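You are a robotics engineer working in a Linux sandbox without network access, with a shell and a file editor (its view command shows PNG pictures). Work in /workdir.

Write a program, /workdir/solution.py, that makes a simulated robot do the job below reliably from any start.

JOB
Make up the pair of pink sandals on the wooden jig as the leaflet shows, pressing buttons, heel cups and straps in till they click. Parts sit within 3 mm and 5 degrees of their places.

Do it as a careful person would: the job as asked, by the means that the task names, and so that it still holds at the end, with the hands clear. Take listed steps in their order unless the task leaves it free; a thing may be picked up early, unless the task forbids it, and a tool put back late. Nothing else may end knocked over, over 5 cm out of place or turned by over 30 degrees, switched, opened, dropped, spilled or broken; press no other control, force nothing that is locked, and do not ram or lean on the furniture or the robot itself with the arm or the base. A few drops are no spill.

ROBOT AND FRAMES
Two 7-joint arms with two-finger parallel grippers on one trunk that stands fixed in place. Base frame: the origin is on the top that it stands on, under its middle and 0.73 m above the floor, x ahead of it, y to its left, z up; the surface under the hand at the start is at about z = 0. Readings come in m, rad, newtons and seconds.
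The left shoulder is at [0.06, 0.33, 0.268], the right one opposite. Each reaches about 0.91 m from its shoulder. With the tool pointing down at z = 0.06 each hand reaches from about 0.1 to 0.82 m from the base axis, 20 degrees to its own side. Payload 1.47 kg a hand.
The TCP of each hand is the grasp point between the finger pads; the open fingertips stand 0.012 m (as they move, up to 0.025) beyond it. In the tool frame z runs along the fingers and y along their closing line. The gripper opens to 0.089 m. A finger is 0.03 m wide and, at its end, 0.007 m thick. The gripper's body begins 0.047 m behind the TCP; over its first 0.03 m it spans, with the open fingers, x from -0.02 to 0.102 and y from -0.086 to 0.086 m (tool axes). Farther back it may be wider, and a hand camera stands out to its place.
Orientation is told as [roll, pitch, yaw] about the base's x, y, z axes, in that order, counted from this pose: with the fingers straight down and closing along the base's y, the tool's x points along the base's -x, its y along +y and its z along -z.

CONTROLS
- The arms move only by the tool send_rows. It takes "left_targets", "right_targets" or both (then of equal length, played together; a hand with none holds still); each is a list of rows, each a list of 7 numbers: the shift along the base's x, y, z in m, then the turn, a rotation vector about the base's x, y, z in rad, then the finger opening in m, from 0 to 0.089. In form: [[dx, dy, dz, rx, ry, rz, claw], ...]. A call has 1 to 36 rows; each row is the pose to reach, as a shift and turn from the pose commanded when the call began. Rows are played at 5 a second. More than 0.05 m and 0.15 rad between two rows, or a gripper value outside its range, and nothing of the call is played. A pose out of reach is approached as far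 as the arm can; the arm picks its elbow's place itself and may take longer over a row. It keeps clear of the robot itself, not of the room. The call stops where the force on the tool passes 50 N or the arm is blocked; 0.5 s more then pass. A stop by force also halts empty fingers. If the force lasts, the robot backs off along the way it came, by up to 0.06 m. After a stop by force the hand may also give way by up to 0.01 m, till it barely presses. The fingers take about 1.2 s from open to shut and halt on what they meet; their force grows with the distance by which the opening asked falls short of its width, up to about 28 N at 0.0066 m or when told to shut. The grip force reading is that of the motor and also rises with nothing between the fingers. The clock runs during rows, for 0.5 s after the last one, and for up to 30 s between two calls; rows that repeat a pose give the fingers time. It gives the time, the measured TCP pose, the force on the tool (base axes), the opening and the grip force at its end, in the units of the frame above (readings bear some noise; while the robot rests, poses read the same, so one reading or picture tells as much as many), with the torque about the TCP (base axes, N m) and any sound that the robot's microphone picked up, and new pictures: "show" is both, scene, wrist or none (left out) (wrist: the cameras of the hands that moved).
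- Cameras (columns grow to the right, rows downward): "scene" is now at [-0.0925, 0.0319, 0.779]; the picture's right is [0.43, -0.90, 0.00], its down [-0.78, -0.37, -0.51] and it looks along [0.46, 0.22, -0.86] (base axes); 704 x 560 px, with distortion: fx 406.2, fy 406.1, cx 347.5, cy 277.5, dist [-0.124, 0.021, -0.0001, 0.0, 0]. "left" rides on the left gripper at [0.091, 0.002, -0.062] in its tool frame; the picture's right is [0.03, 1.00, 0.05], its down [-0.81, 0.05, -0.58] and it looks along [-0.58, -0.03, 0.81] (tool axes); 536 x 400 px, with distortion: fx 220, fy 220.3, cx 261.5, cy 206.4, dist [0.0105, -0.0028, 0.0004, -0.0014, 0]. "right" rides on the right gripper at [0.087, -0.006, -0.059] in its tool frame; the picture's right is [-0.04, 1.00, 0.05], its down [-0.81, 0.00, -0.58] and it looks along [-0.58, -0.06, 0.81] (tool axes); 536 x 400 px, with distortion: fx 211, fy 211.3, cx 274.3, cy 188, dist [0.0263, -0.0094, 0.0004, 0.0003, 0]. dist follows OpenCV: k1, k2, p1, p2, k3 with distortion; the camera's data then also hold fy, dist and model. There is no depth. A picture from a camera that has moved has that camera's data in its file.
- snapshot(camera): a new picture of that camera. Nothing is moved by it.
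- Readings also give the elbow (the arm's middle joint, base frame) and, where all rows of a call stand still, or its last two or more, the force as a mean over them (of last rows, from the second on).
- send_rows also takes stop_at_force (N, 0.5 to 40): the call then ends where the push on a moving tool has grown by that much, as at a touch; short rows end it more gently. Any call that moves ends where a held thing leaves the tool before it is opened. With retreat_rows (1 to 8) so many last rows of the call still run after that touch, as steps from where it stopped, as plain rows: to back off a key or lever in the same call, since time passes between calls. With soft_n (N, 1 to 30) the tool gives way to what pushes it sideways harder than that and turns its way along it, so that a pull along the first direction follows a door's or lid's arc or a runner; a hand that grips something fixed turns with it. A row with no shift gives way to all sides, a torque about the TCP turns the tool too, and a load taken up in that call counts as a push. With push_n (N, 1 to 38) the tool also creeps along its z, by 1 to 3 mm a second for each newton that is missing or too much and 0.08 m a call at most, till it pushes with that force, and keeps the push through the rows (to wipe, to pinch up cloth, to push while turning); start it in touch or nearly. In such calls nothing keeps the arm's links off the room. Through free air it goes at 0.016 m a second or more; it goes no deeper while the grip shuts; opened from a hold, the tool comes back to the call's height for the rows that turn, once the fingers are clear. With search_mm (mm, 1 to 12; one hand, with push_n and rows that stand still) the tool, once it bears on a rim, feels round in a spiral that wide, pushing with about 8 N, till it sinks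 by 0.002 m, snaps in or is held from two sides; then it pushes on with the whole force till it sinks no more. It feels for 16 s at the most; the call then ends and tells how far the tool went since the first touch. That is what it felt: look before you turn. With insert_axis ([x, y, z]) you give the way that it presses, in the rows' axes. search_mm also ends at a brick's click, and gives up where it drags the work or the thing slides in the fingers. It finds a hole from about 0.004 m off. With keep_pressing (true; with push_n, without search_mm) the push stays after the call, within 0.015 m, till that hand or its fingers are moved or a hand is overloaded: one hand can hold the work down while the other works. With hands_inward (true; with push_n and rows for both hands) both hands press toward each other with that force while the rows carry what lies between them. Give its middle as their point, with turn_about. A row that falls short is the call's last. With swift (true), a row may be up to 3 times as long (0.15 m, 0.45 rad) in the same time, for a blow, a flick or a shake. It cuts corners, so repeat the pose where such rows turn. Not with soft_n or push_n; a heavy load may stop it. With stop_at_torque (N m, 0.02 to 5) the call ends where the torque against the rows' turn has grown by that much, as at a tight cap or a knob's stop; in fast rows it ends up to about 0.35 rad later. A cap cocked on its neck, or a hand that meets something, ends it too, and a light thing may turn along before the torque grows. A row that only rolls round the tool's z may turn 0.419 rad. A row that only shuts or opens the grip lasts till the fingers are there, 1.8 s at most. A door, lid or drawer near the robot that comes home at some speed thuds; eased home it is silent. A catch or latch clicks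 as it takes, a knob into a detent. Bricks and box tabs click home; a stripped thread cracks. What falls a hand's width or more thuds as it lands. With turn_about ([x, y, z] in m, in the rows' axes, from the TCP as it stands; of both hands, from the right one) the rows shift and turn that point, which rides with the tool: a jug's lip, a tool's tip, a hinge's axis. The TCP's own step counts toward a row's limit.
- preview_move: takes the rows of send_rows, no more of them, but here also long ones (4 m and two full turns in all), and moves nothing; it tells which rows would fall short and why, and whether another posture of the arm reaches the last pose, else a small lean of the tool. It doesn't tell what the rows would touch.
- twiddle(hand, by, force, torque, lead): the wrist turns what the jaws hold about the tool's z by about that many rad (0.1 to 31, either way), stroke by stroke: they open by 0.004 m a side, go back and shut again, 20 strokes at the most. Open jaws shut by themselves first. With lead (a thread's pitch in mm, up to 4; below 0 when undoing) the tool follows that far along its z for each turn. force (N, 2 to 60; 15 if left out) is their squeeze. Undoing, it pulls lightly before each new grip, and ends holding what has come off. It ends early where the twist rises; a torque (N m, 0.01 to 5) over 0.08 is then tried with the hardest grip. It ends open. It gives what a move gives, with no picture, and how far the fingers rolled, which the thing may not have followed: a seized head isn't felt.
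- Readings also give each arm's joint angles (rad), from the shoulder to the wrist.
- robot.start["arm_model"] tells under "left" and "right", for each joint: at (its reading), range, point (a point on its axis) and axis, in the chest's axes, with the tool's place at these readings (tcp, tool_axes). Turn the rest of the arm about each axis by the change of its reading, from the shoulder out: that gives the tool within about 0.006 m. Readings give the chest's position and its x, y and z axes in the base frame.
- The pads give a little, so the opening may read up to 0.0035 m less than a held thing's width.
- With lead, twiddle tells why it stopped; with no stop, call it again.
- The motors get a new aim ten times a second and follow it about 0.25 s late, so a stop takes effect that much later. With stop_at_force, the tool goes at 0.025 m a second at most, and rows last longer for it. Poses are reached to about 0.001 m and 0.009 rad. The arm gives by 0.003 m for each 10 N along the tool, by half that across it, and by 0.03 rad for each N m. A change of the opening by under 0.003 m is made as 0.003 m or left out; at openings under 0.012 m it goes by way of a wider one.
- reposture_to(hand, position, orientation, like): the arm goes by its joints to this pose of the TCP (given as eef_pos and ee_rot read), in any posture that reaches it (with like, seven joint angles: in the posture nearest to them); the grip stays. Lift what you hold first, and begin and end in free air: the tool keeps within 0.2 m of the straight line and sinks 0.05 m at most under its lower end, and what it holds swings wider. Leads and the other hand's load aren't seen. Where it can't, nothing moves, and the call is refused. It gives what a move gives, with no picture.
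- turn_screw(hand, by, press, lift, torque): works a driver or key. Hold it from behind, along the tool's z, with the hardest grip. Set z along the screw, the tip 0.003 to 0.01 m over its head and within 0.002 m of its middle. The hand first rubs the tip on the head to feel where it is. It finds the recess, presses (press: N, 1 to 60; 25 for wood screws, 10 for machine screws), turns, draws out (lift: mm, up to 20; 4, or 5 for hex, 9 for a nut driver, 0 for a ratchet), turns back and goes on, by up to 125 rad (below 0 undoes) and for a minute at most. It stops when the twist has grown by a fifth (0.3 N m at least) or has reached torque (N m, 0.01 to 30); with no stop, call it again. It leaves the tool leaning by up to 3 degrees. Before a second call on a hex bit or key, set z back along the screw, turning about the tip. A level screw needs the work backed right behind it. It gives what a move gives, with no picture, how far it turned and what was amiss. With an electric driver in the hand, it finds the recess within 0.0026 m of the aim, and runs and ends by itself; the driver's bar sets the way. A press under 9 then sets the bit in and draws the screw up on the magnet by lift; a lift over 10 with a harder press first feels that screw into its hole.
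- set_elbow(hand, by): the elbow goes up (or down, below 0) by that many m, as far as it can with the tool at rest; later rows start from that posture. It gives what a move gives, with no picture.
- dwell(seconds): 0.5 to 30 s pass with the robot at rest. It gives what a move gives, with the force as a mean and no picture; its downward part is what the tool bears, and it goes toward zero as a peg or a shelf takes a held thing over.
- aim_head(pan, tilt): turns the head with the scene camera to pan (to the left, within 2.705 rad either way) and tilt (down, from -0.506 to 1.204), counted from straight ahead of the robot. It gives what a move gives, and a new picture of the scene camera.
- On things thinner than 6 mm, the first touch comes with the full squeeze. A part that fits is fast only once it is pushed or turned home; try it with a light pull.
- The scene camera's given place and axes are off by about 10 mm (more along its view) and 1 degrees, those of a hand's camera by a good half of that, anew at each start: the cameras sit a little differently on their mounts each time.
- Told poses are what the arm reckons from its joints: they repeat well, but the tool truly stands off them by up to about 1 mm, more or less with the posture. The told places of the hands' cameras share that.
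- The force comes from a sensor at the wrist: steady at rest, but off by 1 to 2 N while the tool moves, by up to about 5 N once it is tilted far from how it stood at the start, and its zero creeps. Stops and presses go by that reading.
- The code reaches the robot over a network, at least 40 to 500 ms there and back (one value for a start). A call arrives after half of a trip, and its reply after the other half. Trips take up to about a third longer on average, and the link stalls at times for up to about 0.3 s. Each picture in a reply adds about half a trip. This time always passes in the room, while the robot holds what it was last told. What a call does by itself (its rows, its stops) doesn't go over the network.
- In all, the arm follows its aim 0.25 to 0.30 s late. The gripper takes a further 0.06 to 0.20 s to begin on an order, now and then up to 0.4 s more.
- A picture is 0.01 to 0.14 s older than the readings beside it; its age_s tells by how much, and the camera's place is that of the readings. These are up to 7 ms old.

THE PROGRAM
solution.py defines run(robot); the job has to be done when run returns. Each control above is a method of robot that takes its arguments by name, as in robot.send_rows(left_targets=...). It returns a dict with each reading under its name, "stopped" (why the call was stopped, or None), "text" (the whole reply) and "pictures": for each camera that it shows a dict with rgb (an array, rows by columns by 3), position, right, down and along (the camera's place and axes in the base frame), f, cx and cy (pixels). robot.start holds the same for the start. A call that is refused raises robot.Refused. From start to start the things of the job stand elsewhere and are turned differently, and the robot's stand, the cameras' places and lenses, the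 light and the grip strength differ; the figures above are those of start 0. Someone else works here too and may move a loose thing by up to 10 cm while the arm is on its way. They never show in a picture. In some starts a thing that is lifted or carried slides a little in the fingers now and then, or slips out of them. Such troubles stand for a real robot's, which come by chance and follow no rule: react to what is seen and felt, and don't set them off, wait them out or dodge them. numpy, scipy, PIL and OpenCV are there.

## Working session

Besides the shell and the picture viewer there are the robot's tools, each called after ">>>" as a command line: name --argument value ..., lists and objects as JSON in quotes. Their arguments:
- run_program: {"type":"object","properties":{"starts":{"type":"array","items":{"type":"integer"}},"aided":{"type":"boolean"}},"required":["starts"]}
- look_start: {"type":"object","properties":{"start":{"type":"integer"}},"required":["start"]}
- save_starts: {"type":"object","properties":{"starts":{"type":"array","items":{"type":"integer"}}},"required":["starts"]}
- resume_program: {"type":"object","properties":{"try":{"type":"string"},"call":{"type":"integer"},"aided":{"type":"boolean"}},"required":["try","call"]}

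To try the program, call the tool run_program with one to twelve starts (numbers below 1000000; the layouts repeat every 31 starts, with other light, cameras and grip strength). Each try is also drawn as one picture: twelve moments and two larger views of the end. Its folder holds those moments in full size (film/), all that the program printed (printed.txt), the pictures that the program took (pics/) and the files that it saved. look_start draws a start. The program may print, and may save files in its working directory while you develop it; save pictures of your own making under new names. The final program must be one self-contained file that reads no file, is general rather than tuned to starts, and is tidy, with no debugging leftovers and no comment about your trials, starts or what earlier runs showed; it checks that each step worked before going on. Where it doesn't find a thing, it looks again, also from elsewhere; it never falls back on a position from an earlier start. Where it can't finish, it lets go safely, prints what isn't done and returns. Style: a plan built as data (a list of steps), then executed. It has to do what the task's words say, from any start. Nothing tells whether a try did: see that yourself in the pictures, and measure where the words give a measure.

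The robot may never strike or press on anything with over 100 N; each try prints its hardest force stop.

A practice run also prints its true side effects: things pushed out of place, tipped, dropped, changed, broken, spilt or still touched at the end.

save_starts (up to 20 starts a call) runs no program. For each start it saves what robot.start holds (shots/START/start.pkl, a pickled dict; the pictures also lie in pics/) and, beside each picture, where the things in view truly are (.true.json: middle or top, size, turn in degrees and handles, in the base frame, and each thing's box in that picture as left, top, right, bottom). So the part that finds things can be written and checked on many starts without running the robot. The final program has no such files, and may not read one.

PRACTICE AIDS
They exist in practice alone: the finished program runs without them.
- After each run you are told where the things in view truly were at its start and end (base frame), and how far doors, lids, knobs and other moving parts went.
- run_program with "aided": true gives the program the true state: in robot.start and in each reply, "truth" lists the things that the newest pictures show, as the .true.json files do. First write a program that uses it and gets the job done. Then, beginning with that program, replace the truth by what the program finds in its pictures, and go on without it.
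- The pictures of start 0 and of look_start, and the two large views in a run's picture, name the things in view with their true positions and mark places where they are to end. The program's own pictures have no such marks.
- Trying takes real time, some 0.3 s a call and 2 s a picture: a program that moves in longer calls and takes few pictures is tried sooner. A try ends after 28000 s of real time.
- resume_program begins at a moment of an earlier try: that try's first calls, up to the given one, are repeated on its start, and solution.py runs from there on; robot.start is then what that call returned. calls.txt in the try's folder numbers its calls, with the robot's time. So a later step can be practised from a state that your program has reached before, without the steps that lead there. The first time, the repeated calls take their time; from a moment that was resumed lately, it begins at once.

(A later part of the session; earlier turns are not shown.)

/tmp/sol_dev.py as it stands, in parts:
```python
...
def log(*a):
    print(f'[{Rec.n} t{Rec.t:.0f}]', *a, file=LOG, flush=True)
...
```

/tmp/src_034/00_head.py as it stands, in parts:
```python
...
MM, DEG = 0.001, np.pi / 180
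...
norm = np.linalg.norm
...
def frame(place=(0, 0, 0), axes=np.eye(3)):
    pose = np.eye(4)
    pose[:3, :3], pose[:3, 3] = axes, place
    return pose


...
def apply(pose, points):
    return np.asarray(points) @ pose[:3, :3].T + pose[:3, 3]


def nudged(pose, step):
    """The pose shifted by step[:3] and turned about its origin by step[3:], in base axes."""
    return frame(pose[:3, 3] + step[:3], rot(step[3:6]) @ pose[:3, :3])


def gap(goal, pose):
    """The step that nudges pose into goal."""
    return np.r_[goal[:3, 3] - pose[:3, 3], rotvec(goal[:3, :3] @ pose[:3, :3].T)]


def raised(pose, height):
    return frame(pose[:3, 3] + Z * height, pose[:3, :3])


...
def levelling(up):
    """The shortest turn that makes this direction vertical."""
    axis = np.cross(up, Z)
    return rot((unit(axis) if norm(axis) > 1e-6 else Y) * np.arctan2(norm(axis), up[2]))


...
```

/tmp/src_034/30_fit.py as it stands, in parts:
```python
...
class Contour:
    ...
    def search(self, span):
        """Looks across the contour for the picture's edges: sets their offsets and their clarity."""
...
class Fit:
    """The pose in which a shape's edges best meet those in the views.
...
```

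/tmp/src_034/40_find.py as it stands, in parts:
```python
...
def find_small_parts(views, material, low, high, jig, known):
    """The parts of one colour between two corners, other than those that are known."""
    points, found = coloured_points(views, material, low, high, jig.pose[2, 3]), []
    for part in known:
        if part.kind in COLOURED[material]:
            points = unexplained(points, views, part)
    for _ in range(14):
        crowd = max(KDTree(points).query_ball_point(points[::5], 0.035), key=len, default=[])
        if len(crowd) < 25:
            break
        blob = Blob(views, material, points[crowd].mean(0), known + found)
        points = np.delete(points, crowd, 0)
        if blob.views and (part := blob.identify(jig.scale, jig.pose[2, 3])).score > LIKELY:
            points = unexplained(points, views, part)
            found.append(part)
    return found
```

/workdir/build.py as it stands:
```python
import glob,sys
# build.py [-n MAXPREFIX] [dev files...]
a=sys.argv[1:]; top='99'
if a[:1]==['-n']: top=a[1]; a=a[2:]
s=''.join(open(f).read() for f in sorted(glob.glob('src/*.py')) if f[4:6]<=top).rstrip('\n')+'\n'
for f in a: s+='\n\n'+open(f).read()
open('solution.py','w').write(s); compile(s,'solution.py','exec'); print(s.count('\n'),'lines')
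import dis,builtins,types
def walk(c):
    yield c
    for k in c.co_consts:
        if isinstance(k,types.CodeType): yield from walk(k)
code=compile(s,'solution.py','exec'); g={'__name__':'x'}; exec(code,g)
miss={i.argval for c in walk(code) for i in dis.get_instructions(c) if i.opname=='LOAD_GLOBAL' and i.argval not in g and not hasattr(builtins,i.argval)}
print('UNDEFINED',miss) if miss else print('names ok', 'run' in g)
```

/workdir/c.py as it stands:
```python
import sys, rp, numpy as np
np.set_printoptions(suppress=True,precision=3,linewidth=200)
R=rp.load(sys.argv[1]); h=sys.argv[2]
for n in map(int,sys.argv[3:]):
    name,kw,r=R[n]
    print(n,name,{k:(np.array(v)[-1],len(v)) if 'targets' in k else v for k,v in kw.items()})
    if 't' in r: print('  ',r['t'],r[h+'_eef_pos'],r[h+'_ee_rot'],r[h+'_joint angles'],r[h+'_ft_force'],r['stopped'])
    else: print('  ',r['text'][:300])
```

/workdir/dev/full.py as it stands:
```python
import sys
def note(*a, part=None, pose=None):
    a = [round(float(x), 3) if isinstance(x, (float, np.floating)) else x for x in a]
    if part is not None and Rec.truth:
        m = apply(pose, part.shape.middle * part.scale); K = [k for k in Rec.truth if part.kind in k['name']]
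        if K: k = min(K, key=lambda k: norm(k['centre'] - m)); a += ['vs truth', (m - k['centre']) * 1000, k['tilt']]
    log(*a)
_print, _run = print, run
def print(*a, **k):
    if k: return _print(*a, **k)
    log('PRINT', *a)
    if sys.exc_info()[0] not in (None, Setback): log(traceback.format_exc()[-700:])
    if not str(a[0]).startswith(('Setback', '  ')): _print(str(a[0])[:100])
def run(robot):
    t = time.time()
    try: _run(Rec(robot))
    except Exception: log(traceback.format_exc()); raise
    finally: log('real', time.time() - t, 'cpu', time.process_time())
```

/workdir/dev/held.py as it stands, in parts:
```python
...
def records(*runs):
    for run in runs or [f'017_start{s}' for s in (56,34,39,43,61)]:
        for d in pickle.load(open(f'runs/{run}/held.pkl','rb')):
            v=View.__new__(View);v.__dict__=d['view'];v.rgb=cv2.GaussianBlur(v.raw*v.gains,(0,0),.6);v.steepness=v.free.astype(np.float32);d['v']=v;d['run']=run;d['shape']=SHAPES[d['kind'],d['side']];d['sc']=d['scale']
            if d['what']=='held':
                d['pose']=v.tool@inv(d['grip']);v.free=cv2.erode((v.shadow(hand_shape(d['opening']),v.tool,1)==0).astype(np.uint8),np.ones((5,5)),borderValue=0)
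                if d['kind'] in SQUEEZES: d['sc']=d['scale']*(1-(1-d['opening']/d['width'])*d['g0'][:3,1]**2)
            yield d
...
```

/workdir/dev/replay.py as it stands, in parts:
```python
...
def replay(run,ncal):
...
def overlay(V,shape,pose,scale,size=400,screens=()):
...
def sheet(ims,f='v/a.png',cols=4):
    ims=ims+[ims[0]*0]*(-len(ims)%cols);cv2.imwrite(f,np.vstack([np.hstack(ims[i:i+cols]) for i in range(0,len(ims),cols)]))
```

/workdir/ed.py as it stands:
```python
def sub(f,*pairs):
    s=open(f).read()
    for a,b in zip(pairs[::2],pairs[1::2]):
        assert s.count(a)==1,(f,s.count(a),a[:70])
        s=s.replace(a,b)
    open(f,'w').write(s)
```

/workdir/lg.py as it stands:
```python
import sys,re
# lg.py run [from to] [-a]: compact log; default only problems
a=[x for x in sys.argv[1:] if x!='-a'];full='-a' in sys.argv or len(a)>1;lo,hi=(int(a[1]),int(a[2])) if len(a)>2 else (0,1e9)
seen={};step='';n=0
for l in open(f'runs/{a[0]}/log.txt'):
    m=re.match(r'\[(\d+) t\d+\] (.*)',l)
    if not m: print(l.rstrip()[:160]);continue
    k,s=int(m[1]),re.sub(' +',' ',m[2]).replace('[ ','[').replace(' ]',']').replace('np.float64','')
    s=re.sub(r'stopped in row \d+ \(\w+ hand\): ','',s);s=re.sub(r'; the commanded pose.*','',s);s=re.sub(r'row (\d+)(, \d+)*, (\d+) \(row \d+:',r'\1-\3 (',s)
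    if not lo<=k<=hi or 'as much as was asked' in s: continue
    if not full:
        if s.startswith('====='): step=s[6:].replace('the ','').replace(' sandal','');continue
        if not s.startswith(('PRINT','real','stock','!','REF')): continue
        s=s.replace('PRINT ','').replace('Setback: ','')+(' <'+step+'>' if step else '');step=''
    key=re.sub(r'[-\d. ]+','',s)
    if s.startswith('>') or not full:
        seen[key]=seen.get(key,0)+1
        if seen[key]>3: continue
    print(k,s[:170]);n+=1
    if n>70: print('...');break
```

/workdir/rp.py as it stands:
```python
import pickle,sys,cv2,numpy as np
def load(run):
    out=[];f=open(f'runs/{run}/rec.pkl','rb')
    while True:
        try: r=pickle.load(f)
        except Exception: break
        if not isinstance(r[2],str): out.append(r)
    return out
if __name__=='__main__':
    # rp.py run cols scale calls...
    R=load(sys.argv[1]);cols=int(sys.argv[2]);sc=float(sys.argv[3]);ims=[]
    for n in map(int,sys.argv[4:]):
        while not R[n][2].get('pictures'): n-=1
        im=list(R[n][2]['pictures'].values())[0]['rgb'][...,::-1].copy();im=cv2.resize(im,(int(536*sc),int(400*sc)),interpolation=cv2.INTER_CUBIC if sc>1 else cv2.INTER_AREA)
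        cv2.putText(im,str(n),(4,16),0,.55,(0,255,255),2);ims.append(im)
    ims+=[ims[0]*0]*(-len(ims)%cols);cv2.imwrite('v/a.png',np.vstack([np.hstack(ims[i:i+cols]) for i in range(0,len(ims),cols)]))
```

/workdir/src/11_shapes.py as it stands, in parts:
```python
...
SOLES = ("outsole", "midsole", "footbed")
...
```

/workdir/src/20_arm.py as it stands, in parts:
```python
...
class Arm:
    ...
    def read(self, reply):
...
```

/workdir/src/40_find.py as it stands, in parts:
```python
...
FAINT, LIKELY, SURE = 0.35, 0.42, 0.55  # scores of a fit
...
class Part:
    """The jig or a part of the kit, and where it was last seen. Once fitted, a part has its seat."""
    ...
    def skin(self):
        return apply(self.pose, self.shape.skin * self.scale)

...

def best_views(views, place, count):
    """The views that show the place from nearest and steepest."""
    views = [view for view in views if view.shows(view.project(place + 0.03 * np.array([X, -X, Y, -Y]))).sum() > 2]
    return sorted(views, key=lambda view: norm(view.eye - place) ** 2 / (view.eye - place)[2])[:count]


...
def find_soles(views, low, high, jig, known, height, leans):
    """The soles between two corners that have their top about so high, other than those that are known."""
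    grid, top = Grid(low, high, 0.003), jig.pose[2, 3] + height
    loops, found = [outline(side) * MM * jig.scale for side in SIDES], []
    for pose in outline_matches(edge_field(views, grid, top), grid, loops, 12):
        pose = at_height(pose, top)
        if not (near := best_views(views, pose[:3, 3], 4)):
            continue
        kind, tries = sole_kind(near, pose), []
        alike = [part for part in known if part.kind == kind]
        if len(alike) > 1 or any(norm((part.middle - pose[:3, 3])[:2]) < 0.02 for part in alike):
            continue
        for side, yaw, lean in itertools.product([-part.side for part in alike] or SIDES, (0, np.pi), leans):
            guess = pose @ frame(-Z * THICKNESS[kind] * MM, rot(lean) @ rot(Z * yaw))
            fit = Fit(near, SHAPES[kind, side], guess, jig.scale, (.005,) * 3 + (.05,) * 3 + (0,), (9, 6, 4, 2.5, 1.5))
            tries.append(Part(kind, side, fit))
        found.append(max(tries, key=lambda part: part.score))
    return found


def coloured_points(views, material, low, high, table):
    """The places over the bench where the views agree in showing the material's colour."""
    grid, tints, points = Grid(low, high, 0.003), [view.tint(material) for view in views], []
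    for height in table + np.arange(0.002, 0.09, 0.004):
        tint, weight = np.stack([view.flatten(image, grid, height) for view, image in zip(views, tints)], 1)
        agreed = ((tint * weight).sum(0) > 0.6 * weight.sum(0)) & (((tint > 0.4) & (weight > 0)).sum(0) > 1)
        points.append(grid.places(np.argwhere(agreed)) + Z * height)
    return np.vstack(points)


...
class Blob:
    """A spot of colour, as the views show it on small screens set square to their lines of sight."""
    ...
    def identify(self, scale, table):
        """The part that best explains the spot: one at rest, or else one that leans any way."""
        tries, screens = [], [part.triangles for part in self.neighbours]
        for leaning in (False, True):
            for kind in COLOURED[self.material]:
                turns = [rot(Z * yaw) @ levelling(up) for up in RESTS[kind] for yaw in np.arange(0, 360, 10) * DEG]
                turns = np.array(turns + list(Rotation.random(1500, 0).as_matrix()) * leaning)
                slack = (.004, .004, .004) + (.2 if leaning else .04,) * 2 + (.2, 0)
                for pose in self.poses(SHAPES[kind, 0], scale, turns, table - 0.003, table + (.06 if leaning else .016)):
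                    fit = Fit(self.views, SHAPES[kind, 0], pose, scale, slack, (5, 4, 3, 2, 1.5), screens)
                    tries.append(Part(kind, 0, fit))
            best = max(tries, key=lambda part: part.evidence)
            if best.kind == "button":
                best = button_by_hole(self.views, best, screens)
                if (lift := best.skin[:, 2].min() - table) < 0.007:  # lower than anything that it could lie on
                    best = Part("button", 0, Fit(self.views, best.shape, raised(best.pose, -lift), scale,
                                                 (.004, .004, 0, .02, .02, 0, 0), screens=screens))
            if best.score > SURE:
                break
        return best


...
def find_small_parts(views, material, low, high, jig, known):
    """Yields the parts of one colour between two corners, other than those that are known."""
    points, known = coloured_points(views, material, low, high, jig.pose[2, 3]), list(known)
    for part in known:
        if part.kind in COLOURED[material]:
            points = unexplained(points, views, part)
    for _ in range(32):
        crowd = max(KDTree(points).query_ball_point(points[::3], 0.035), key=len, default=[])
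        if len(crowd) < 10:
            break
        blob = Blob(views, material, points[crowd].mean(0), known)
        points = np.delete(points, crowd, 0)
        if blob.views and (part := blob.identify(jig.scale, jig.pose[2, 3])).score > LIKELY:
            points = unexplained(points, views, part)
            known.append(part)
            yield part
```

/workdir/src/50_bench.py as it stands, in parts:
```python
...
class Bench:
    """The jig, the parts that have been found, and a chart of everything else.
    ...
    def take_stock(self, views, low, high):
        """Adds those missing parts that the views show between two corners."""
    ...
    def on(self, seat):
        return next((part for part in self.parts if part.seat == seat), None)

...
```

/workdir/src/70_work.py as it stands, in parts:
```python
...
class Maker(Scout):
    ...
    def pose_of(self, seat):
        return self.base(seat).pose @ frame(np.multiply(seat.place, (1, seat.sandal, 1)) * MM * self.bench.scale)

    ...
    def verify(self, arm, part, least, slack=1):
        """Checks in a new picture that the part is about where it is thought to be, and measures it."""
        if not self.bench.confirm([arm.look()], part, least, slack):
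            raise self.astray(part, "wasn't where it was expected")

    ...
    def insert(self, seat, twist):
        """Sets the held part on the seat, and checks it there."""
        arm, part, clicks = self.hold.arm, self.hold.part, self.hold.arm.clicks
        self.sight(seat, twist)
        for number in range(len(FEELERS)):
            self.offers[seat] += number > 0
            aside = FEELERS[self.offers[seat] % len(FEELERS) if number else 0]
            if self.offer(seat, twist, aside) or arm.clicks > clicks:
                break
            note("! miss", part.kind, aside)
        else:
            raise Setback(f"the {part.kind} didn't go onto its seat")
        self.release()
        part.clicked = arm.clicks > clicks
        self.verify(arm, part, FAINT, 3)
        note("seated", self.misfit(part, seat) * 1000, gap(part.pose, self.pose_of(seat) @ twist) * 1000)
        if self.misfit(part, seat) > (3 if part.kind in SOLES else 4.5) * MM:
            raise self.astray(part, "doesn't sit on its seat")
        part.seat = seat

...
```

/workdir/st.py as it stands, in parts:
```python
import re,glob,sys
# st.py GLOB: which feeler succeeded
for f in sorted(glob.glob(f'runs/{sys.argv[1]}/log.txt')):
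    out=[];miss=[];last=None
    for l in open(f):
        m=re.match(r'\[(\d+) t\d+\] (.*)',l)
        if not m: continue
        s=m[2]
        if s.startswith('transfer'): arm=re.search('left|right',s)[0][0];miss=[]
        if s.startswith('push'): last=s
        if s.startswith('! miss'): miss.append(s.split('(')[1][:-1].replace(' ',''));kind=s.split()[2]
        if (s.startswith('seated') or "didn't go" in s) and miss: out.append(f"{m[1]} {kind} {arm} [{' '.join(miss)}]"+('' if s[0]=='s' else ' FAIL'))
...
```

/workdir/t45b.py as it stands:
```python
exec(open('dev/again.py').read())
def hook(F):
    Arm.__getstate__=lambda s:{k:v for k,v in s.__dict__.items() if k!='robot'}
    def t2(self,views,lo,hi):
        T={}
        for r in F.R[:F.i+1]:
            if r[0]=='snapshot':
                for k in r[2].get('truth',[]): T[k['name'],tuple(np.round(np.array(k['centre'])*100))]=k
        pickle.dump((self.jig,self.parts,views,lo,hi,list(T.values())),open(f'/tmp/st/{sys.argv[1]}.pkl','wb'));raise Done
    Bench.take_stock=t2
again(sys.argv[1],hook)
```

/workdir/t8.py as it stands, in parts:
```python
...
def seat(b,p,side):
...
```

```bash
cd /workdir && python - <<'E'
from ed import sub
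sub('src/40_find.py','> 0.6 * weight.sum(0))','> 0.5 * weight.sum(0))','if len(crowd) < 10:','if len(crowd) < 15:','points[::3]','points[::5]')
E
cat > t48.py <<'E'
exec(open('dev/replay.py').read())
def note(*a,**k): pass
I=Blob.identify;L=[]
def i2(s,*a):
    p=I(s,*a);L.append((p.score,min(norm(k['centre']-p.middle) for k in T)<.02));return p
Blob.identify=i2
for f in sorted(glob.glob('/tmp/st/*.pkl'))[int(sys.argv[1])::2]:
    jig,parts,views,lo,hi,T=pickle.load(open(f,'rb'));t=time.time();L.clear()
    b=Bench(jig,parts);b.take_stock(views,lo,hi)
    e=max(min(norm(p.middle-k['centre']) for k in T if p.kind in k['name']) for p in b.parts)
    print(f[8:-4],dict(b.missing),f'err {e*1000:.1f} minscore {min(p.score for p in b.parts):.2f} blobs {len(L)} clutter {max([s for s,o in L if not o],default=0):.2f} t {time.time()-t:.0f}',flush=True)
E
(OMP_NUM_THREADS=1 python t48.py 0 > /tmp/o0 &); OMP_NUM_THREADS=1 timeout 560 python t48.py 1; sleep 10; cat /tmp/o0; grep -l "jig isn't" runs/0[23]*/log.txt
```

```text
024_start120 {} err 3.6 minscore 0.60 blobs 10 clutter 0.00 t 8
024_start94 {} err 1.4 minscore 0.56 blobs 10 clutter 0.00 t 8
024_start97 {} err 2.8 minscore 0.60 blobs 11 clutter 0.35 t 9
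024_start99 {} err 2.0 minscore 0.64 blobs 11 clutter 0.37 t 9
032_start103 {} err 3.0 minscore 0.62 blobs 13 clutter 0.32 t 11
034_start106 {} err 2.1 minscore 0.55 blobs 14 clutter 0.34 t 11
034_start108 {} err 3.6 minscore 0.61 blobs 10 clutter 0.00 t 7
034_start110 {} err 5.5 minscore 0.61 blobs 11 clutter 0.30 t 8
035_start141 {} err 4.5 minscore 0.61 blobs 10 clutter 0.00 t 7
024_start100 {} err 4.5 minscore 0.54 blobs 13 clutter 0.32 t 15
024_start93 {} err 3.1 minscore 0.57 blobs 10 clutter 0.00 t 7
024_start95 {} err 2.8 minscore 0.65 blobs 14 clutter 0.42 t 11
024_start98 {} err 2.5 minscore 0.56 blobs 10 clutter 0.00 t 7
032_start102 {} err 2.1 minscore 0.63 blobs 10 clutter 0.00 t 7
032_start104 {} err 1.6 minscore 0.59 blobs 10 clutter 0.00 t 7
034_start107 {} err 13.7 minscore 0.52 blobs 19 clutter 0.39 t 21
034_start109 {} err 2.4 minscore 0.60 blobs 11 clutter 0.38 t 7
runs/024_start94/log.txt
```

```bash
cd /workdir && python lg.py 035_start141 95 190 | cut -c1-150
```

```text
95 route 0.152 None 0.0
97 confirm outsole 0.471 255 [0.98 -0.46 1.03 0.02 0.05 -7.75] vs truth [0.98 -1.17 0.75] 0
101 down [0.4 -0.23 -0.34 -2.08 -1.93 -0.98] [-0.2 -0.2 0.]
103 grip 54.285 45.5 [-0.5 -0.9 2.4]
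106 held outsole 0.519 0.581 [-0.74 -0.51 0.37 1.17 -1.54 -11.36]
107 route 0.099 outsole 0.003
109 held outsole 0.675 0.675 [-1.15 -0.64 1.05 7.03 -9.72 -19.58]
110 route 0.099 outsole 0.003
112 held outsole 0.705 0.71 [-1.14 -0.64 1.1 6.64 -10.29 -18.51]
112 confirm jig 0.688 337 [-0.19 -0.14 -0.18 0.03 -0.07 0.63]
114 held outsole 0.49 0.619 [-0.6 -0.43 0.1 -0.65 -0.57 -9.76]
117 held outsole 0.483 0.625 [-0.47 -0.32 -0.62 -13.54 13.01 -5.08]
117 push outsole -1.0 1.707 [-0.42 -0.01 1.24] [0.4 -0.1 -0.3]
119 held outsole 0.483 0.625 [-0.49 -0.33 -0.62 -13.86 12.6 -5.46]
119 push outsole -1.0 1.501 [-0.43 0.11 1.05] [0.1 -0.3 0.5]
123 confirm outsole 0.539 258 [0.26 -0.53 0.76 -0.81 -1.83 -2.48] vs truth [0.27 -1.01 1.56] 0
123 seated 3.529 [-0.05 -1.05 2.07 -18.61 -8.82 -11.2]
123 PRINT Setback: the outsole doesn't sit on its seat
124 route 0.137 None 0.001
128 route 0.137 None 0.002
132 route 0.137 None 0.002
135 ===== place the outsole of the left sandal
135 ===== place the outsole of the right sandal
135 transfer outsole left True 1.236 [0.38 0.21 0.02] [0.47 0.33 0.01] 0.054 0.413 0.026
136 route 0.137 None 0.0
138 confirm outsole 0.436 246 [0.64 -0.79 0.74 -0.06 -0.1 -12.55] vs truth [-0.12 -0.77 0.94] 0
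142 down [-0.24 -0.06 0.25 4.81 -0.92 3.34] [0.2 -0.2 0.1]
144 grip 54.285 45.5 [-0.6 -0.4 3.5]
147 held outsole 0.68 0.674 [-0.52 0.87 1.16 -8.42 -4.98 3.99]
148 route 0.098 outsole 0.003
150 held outsole 0.703 0.709 [-0.52 0.79 1.3 -5.49 -7.78 3.79]
151 route 0.098 outsole 0.001
153 held outsole 0.643 0.636 [-0.52 0.75 1.17 -4.31 -5.03 2.76]
153 confirm jig 0.669 288 [0.18 0.33 -0.09 -0.03 -0.05 -2.05]
155 held outsole 0.58 0.586 [-0.13 0.98 0.75 -10.27 -2.68 8.57]
158 held outsole 0.393 0.577 [0.29 0.68 -0.32 9.97 8.45 -7.95]
158 push outsole -1.0 1.719 [-0.4 -0.43 1.27] [0.3 -0.4 0.2]
160 held outsole 0.389 0.582 [0.12 0.72 -0.35 9.16 9.47 -7.64]
160 push outsole -1.0 1.761 [-0.59 -0.39 1.27] [0.2 -0.7 0.7]
164 confirm outsole 0.479 254 [0.63 -1.52 0.68 -0.67 -1.4 -23.12] vs truth [0.23 -0.98 1.63] 0
164 seated 3.702 [0.41 -1.37 2.23 9.7 -15.21 -10.8]
164 PRINT Setback: the outsole doesn't sit on its seat
165 route 0.137 None 0.0
169 route 0.137 None 0.004
173 route 0.137 None 0.006
176 ===== place the outsole of the right sandal
176 ===== place the midsole of the left sandal
176 transfer midsole left True 2.671 [0.51 0.77 0.01] [0.5 0.44 0.02] 0.054 10.593 0.414
178 route 0.137 None 0.006
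180 confirm midsole 0.613 215 [-0.45 -1.59 -0.35 0.02 0.02 -15.58] vs truth [1.17 -0.64 0.52] 0
184 down [-0.28 0.37 0.14 -0.62 3.18 -2.68] [0.3 0.2 0.1]
186 grip 54.285 45.8 [0.2 0.5 0.5]
186 PRINT Setback: the fingers didn't close on the midsole
190 route 0.137 None 0.011
```

```bash
cd /workdir && python lg.py 035_start141 187 215 | cut -c1-150; cat /tmp/o0 | tail -1; cat > t49.py <<'E'
exec(open('dev/held.py').read())
ims=[];ns=list(map(int,sys.argv[2:]))
for d in records(sys.argv[1]):
    if d['n'] in ns and d['what']=='confirm':
        ims+=overlay([d['v']],d['shape'],d['pose'],d['sc'],600);print(d['scale'],[(k['name'],np.array(k['centre'])*1000,k['size']) for k in d['truth'] if d['kind'] in k['name']])
sheet(ims,cols=3)
E
OMP_NUM_THREADS=1 python t49.py 035_start141 97 123 180
```

```text
190 route 0.137 None 0.011
194 route 0.137 None 0.008
198 route 0.137 None 0.018
201 ===== place the midsole of the left sandal
201 transfer midsole left True 2.033 [0.51 0.76 0.01] [0.5 0.44 0.02] 0.054 0.217 0.414
202 route 0.128 None 0.009
204 confirm midsole 0.833 216 [-0.36 -0.14 -0.16 -0.06 -0.21 2.71] vs truth [0.47 -0.62 -1.07] 0
208 down [0.63 0.51 0.31 -3.56 2.49 -3.4] [0. 0. 0.3]
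210 grip 54.285 54.2 [0.3 -0.1 0.5]
213 held midsole 0.845 0.848 [0.01 -0.1 0.07 -2.79 0.61 -0.86]
215 route 0.118 midsole 0.009
034_start109 {} err 2.4 minscore 0.60 blobs 11 clutter 0.38 t 7
0.9906003379216892 [('left black outsole', array([448., 567.,  17.]), [0.173, 0.07, 0.036]), ('right black outsole', array([384., 212.,  17.]), [0.173, 0.07, 0.036])]
0.9906003379216892 [('left black outsole', array([498., 445.,  31.]), [0.173, 0.07, 0.036]), ('right black outsole', array([384., 212.,  17.]), [0.173, 0.07, 0.036])]
0.9906003379216892 [('left cork midsole', array([507., 767.,   6.]), [0.173, 0.07, 0.013]), ('right cork midsole', array([370., 115.,   6.]), [0.173, 0.07, 0.013])]
```

View /workdir/v/a.png

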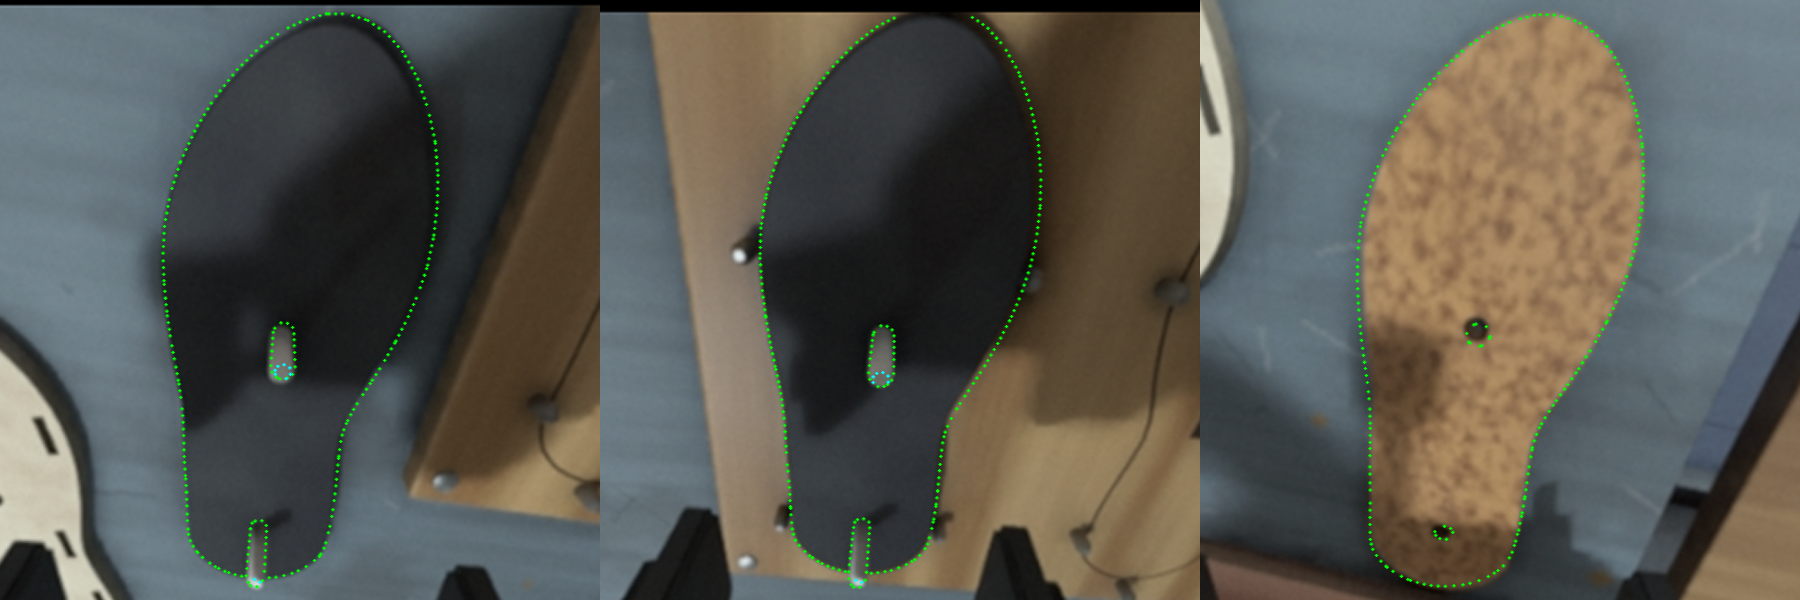

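```bash
cd /workdir && python c.py 035_start141 left 183 184 185 186 187 188 189 209 210; python - <<'E'
from rp import load
R=load('035_start141')
n=0
for nm,kw,r in R[1:]:
    if isinstance(r,str): continue
    n+=1
    if 176<n<205 and nm=='snapshot': print(n,[(k['centre'],k.get('turn',k.get('yaw')),k['tilt']) for k in r['truth'] if 'left cork' in k['name']])
E
```

```text
183 send_rows {'left_targets': (array([-0.   , -0.003, -0.041,  0.001, -0.001, -0.017,  0.064]), 4)}
   230.4 [0.5317, 0.7637, 0.049] [-0.182, 0.049, -0.162] [2.079, -1.021, -2.611, 1.093, -0.384, 1.302, 2.4] [0.2, 0.2, 0.5] None
184 send_rows {'left_targets': (array([-0.   , -0.   , -0.02 ,  0.   , -0.001,  0.   ,  0.064]), 5), 'stop_at_force': 6}
   232.1 [0.5308, 0.7636, 0.0288] [-0.182, 0.049, -0.162] [2.075, -1.049, -2.613, 1.105, -0.398, 1.267, 2.403] [0.3, 0.2, 0.1] None
185 send_rows {'left_targets': (array([0.   , 0.   , 0.   , 0.   , 0.   , 0.   , 0.046]), 1)}
   233.3 [0.5308, 0.7637, 0.029] [-0.182, 0.049, -0.162] [2.075, -1.049, -2.613, 1.103, -0.398, 1.267, 2.403] [0.3, 0.3, 0.4] None
186 send_rows {'left_targets': (array([0.   , 0.   , 0.   , 0.   , 0.   , 0.   , 0.046]), 1)}
   234.1 [0.5308, 0.7637, 0.029] [-0.182, 0.049, -0.162] [2.075, -1.049, -2.613, 1.103, -0.398, 1.267, 2.403] [0.2, 0.5, 0.5] None
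187 send_rows {'left_targets': (array([-0.   ,  0.   ,  0.   , -0.   ,  0.002, -0.001,  0.046]), 1)}
   234.9 [0.5308, 0.7637, 0.029] [-0.182, 0.049, -0.162] [2.075, -1.049, -2.613, 1.105, -0.398, 1.267, 2.403] [0.4, 0.5, 0.5] None
188 send_rows {'left_targets': (array([0.   , 0.   , 0.   , 0.   , 0.   , 0.   , 0.064]), 1)}
   236.1 [0.5308, 0.7636, 0.0289] [-0.182, 0.049, -0.162] [2.075, -1.049, -2.613, 1.105, -0.398, 1.267, 2.403] [0.5, 0.1, 0.2] None
189 send_rows {'left_targets': (array([ 0.   , -0.   ,  0.05 ,  0.   ,  0.   ,  0.   ,  0.064]), 6)}
   237.9 [0.5307, 0.7631, 0.0787] [-0.182, 0.049, -0.162] [2.066, -0.984, -2.581, 1.077, -0.386, 1.36, 2.403] [0.4, 0.1, 0.2] None
209 send_rows {'left_targets': (array([0.   , 0.   , 0.   , 0.   , 0.   , 0.   , 0.046]), 1)}
   257.2 [0.5285, 0.7548, 0.0212] [0.002, -0.004, 2.971] [1.744, -1.121, -2.136, 1.417, -0.986, 1.15, -0.414] [0.3, -0.1, 0.3] None
210 send_rows {'left_targets': (array([0.   , 0.   , 0.   , 0.   , 0.   , 0.   , 0.046]), 1)}
   258.0 [0.5285, 0.7548, 0.0212] [0.002, -0.004, 2.971] [1.744, -1.121, -2.136, 1.417, -0.986, 1.15, -0.414] [0.3, -0.1, 0.5] None
180 [([0.507, 0.767, 0.006], 168.0, 0)]
193 [([0.506, 0.763, 0.006], 167.0, 0)]
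197 [([0.506, 0.763, 0.006], 167.0, 0)]
201 [([0.506, 0.763, 0.006], 167.0, 0)]
204 [([0.506, 0.763, 0.006], 167.0, 0)]
```

```bash
cd /workdir && cat > t50.py <<'E'
import re,glob,numpy as np
from rp import load
np.set_printoptions(suppress=True,precision=2,linewidth=200)
for f in sorted(glob.glob('runs/03[245]*/log.txt')):
    L=open(f).read().split('\n');step='';E={'outsole':[],'footbed':[]};seat=[]
    for l in L:
        if '=====' in l: step=l
        m=re.search(r'confirm (outsole|footbed) .*vs truth \[(.*?)\]',l)
        if m and m[1] not in step: E[m[1]].append(np.array(m[2].split(),float))
        m=re.search(r'seated \S+ \[(.*?)\]',l)
        if m and ('outsole' in step or 'footbed' in step): q=np.array(m[1].split(),float);seat.append(f'{q[2]:.1f}/{np.hypot(q[3],q[4]):.0f}')
    print(f[5:17],*[f'{k[:3]} z {np.mean(v,0)[2]:.1f} xy {np.sqrt((np.array(v)[:,:2]**2).sum(1).mean()):.1f}' for k,v in E.items() if v],'seated dz/tilt',*seat)
E
python t50.py; python st.py 'runs/03[245]*'
```

```text
032_start102 out z 1.2 xy 0.5 foo z 0.4 xy 0.6 seated dz/tilt 0.9/21 0.8/7 1.1/19 1.0/5
032_start103 out z 0.5 xy 0.6 foo z -0.1 xy 0.8 seated dz/tilt 2.0/25 0.7/3 1.2/8 1.4/2
032_start104 out z -0.3 xy 0.5 foo z -0.5 xy 0.4 seated dz/tilt 0.6/7 0.5/2 1.4/6 1.4/3
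034_start106 out z -0.5 xy 0.6 foo z -0.2 xy 0.5 seated dz/tilt 0.6/2 0.3/18 1.7/1 1.7/11
034_start107 out z -0.4 xy 0.5 seated dz/tilt 0.5/3 0.5/7
034_start108 out z -0.9 xy 0.5 foo z 0.1 xy 0.4 seated dz/tilt 0.3/12 0.3/3 1.3/12 1.7/4
034_start109 out z 0.5 xy 0.7 foo z 0.4 xy 1.0 seated dz/tilt 1.1/2 0.8/12 1.0/3 1.0/13
034_start110 out z 0.5 xy 0.6 foo z 0.4 xy 0.7 seated dz/tilt 1.8/18 0.2/3 -0.1/12 1.3/14
035_start138 out z -0.3 xy 0.4 foo z 0.1 xy 0.8 seated dz/tilt 0.6/2 -0.0/3 1.6/2 1.4/5
035_start141 out z -0.0 xy 0.7 foo z 0.2 xy 0.8 seated dz/tilt 2.1/21 2.2/18 0.9/6 1.1/3
```

```bash
cd /workdir && cat st.py | head -30; grep -h -A1 "confirm midsole" runs/03[245]*/log.txt | grep seated | sed 's/.*seated//' | tr -d '[]' | awk '{s+=$4;n++; printf "%.1f ",$4} END{print "mean",s/n}'; grep -h "push footbed\|push midsole\|push outsole" runs/03[245]*/log.txt | awk '{k=$4; if($6<4){s[k]+=$6;n[k]++}} END{for(k in s)print k,s[k]/n[k],n[k]}'
```

```text
import re,glob,sys
# st.py GLOB: which feeler succeeded
for f in sorted(glob.glob(f'runs/{sys.argv[1]}/log.txt')):
    out=[];miss=[];last=None
    for l in open(f):
        m=re.match(r'\[(\d+) t\d+\] (.*)',l)
        if not m: continue
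        s=m[2]
        if s.startswith('transfer'): arm=re.search('left|right',s)[0][0];miss=[]
        if s.startswith('push'): last=s
        if s.startswith('! miss'): miss.append(s.split('(')[1][:-1].replace(' ',''));kind=s.split()[2]
        if (s.startswith('seated') or "didn't go" in s) and miss: out.append(f"{m[1]} {kind} {arm} [{' '.join(miss)}]"+('' if s[0]=='s' else ' FAIL'))
    print(f.split('/')[1][9:],'; '.join(out))
0.3 0.1 0.5 0.6 0.5 0.7 0.5 1.2 0.7 0.7 0.7 1.2 0.2 0.3 -1.0 0.7 0.7 1.0 0.4 0.1 mean 0.506
footbed 1.41348 29
outsole 1.16536 28
midsole 0.326429 21
```

```bash
cd /workdir && python - <<'E'
from ed import sub
sub('src/40_find.py','''def best_views(''','''def grounded(part, views, table, screens=()):
    """The part let down onto the bare top, if it is lower than anything else that it could lie on."""
    pose, solid = part.pose, part.shape.solid * part.scale
    if part.kind in SOLES:
        pose = frame(pose[:3, 3], levelling(pose[:3, 2]) @ pose[:3, :3])
    if (lift := apply(pose, solid)[:, 2].min() - table) > {"button": 7, **dict.fromkeys(SOLES, 4)}.get(part.kind, 2) * MM:
        return part
    slack = (.004, .004, .0002, .0003 / part.shape.radius, .0003 / part.shape.radius, .04 * (part.kind != "button"), 0)
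    return Part(part.kind, part.side, Fit(views, part.shape, raised(pose, -lift), part.scale, slack, screens=screens))


def best_views(''','''        found.append(max(tries, key=lambda part: part.score))
''','''        found.append(grounded(max(tries, key=lambda part: part.score), near, jig.pose[2, 3]))
''','''                if (lift := best.skin[:, 2].min() - table) < 0.007:  # lower than anything that it could lie on
                    best = Part("button", 0, Fit(self.views, best.shape, raised(best.pose, -lift), scale,
                                                 (.004, .004, 0, .02, .02, 0, 0), screens=screens))
            if best.score > SURE:
''','''            if (best := grounded(best, self.views, table, screens)).score > SURE:
''')
sub('src/70_work.py','''        part.clicked = arm.clicks > clicks
        self.verify(arm, part, FAINT, 3)
''','''        part.clicked = arm.clicks > clicks
        if part.kind in SOLES:
            part.pose = nudged(part.pose, gap(self.pose_of(seat), part.pose) * (0, 0, 0, 1, 1, 0))
        self.verify(arm, part, FAINT, 3)
''')
E
cat > t48.py <<'E'
exec(open('dev/replay.py').read())
def note(*a,**k): pass
for f in sorted(glob.glob('/tmp/st/*.pkl'))[int(sys.argv[1])::2]:
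    jig,parts,views,lo,hi,T=pickle.load(open(f,'rb'));t=time.time()
    b=Bench(jig,parts);b.take_stock(views,lo,hi)
    E=[(min([p.middle-k['centre'] for k in T if p.kind in k['name']],key=norm),p) for p in b.parts];e,p=max(E,key=lambda q:norm(q[0]))
    print(f[8:-4],dict(b.missing),(e*1000).round(1),p.kind,f'{p.score:.2f} minscore {min(p.score for p in b.parts):.2f} tilt {max(np.arccos(p.pose[2,2]) for p in b.parts if p.kind in SOLES):.3f} t {time.time()-t:.0f}',flush=True)
E
(OMP_NUM_THREADS=1 python t48.py 0 > /tmp/o0 &); OMP_NUM_THREADS=1 timeout 560 python t48.py 1; sleep 60; cat /tmp/o0
```

```text
024_start120 {} [-1.3  1.   3.3] heel cup 0.67 minscore 0.60 tilt 0.001 t 8
024_start94 {} [ 0.7  0.5 -1.1] outsole 0.73 minscore 0.55 tilt 0.002 t 8
024_start97 {} [-0.4  0.1  2.8] buckle strap 0.69 minscore 0.60 tilt 0.001 t 10
024_start99 {} [-1.4 -0.4 -1.3] button 0.77 minscore 0.64 tilt 0.001 t 10
032_start103 {} [-0.6 -0.9  2.7] flower strap 0.62 minscore 0.62 tilt 0.001 t 12
034_start106 {} [-0.1  1.7  0.6] heel cup 0.68 minscore 0.55 tilt 0.001 t 11
034_start108 {} [ 0.2  1.2 -3.1] flower strap 0.61 minscore 0.61 tilt 0.001 t 8
034_start110 {} [-2.2 -1.4  4.4] flower strap 0.61 minscore 0.61 tilt 0.002 t 10
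035_start141 {} [-3.6 -1.4  2.3] flower strap 0.69 minscore 0.61 tilt 0.002 t 8
024_start100 {} [-0.9  1.5 -4.1] buckle strap 0.59 minscore 0.54 tilt 0.001 t 16
024_start93 {} [-0.2  0.1  2.1] buckle strap 0.57 minscore 0.57 tilt 0.001 t 8
024_start95 {} [-0.9 -0.7  1.2] buckle strap 0.76 minscore 0.63 tilt 0.000 t 12
024_start98 {} [1.3 0.3 1.5] heel cup 0.75 minscore 0.62 tilt 0.001 t 8
032_start102 {} [-0.3  0.5  1.5] heel cup 0.73 minscore 0.63 tilt 0.001 t 8
032_start104 {} [-1.5  0.1  0.1] button 0.74 minscore 0.59 tilt 0.001 t 8
034_start107 {} [ 0.7 -2.2 13.5] outsole 0.56 minscore 0.52 tilt 0.111 t 24
034_start109 {} [ 0.7  1.7 -1.7] footbed 0.83 minscore 0.60 tilt 0.002 t 8
035_start138 {} [ 1.3 -0.9  4.3] outsole 0.71 minscore 0.57 tilt 0.035 t 18
```

```bash
cd /workdir && python - <<'E'
from ed import sub
s=open('src/40_find.py').read()
a=s.index('def grounded');b=s.index('def best_views')
s=s[:a]+'''def grounded(part, views, table, screens=()):
    """The part let down onto the bare top, unless it clearly lies on something else."""
    pose, sole, lean = part.pose, part.kind in SOLES, 0.0003 / part.shape.radius
    if sole:
        pose = frame(pose[:3, 3], levelling(pose[:3, 2]) @ pose[:3, :3])
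    lift = apply(pose, part.shape.solid * part.scale)[:, 2].min() - table
    slack = (.004, .004, .0002, lean, lean, .04 * (part.kind != "button"), 0)
    lowered = Part(part.kind, part.side, Fit(views, part.shape, raised(pose, -lift), part.scale, slack, screens=screens))
    if lift < (0.007 if part.kind == "button" else 0.002) or (sole and lowered.score > 0.8 * part.score):
        return lowered
    return part


'''+s[b:]
open('src/40_find.py','w').write(s)
E
sed -i "s/glob.glob('\/tmp\/st\/\*.pkl'))/glob.glob('\/tmp\/st\/'+(sys.argv[2] if len(sys.argv)>2 else '*')+'.pkl'))/" t48.py; (OMP_NUM_THREADS=1 python t48.py 0 '*107' &); OMP_NUM_THREADS=1 python t48.py 0 '*138'; OMP_NUM_THREADS=1 python t48.py 0 '*141'; sleep 5; python lg.py 035_start141 392 420 | cut -c1-150;  python lg.py 035_start141 622 634 | cut -c1-250
```

```text
035_start138 {} [-0.7 -0.7  4.3] buckle strap 0.64 minscore 0.57 tilt 0.001 t 21
034_start107 {} [-1.7 -1.4  1.9] flower strap 0.56 minscore 0.52 tilt 0.001 t 23
035_start141 {} [-3.6 -1.4  2.3] flower strap 0.69 minscore 0.61 tilt 0.002 t 7
393 held button 0.843 0.981 [-0.56 -0.15 -0.03 0.01 7.22 0.]
393 confirm footbed 0.729 270 [0. -0.52 0.02 -0.01 -0.01 1.59] vs truth [-0.66 -0.37 0.13] 0
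395 held button 0.874 0.907 [-0.33 -0.04 -0.09 -0.02 -0.75 0.]
395 confirm footbed 0.695 284 [0.03 0.12 0.02 -0. -0. -0.1] vs truth [-0.63 -0.25 0.14] 0
400 push button 1.5 3.718 [-0. 0.25 3.72] [-2. -0.5 5.8]
400 ! miss button (0, 0)
402 held button 0.864 0.91 [-0.26 -0.04 -0.1 0.1 -2.06 0.]
402 confirm footbed 0.7 285 [0.01 0.15 0.01 -0. -0. 2.35] vs truth [-0.62 -1.1 0.15] 0
407 push button 1.5 5.201 [-1.82 0.88 5.2] [-0.2 0. 1.3]
408 push button 1.5 5.199 [-1.72 0.89 5.2] [-0.2 0.1 0.9]
408 ! miss button (-1, 0)
410 held button 0.924 0.959 [-0.31 0. -0.1 0.08 -1.1 -0.]
410 confirm footbed 0.674 283 [0.29 0.06 0.02 -0. -0. -0.37] vs truth [-0.33 -1.04 0.17] 0
415 push button 1.5 4.191 [0.63 -0.82 4.19] [-0.4 0. 0.6]
416 push button 1.5 3.991 [0.63 -0.72 3.99] [-2.6 0. 5.2]
416 ! miss button (1, 0)
418 held button 0.878 0.912 [-0.29 0.01 -0.11 0.31 -1.8 0.]
418 confirm footbed 0.678 286 [-0.02 -0.05 -0. 0. 0. 0.14] vs truth [-0.35 -1.1 0.17] 0
420 push button 1.5 1.588 [-0.3 -0.64 1.59] [-0.1 0.3 1.9]
622 confirm heel cup 0.669 175 [0.27 -0.39 0.13 -3.38 -9.79 0.63] vs truth [0.23 0.12 1.18] 0
622 seated 2.496 [-0.39 -0.75 2.09 -6.11 -10.11 -5.05]
622 ===== press the heel cup of the right sandal
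623 route 0.122 None 0.0
627  > heard: snap
627 press [-0.76 -0.33 -1.49] [3.8 -0.6 26.4]
628  > the held thing left the tool
629 ===== place the buckle strap of the left sandal
630 route 0.269 None 0.0
631  > left hand out of reach, approached as far as the arm can: row 16 (row 16: the arm is stretched; short by 0.006 m and 0.0 rad)
631 PRINT Setback: the arm fell short
631 ===== place the buckle strap of the left sandal
632 route 0.254 None 0.016
634 route 0.243 None 0.005
```

```bash
cd /workdir; python build.py dev/rec.py dev/full.py
```

```text
1990 lines
names ok True
```

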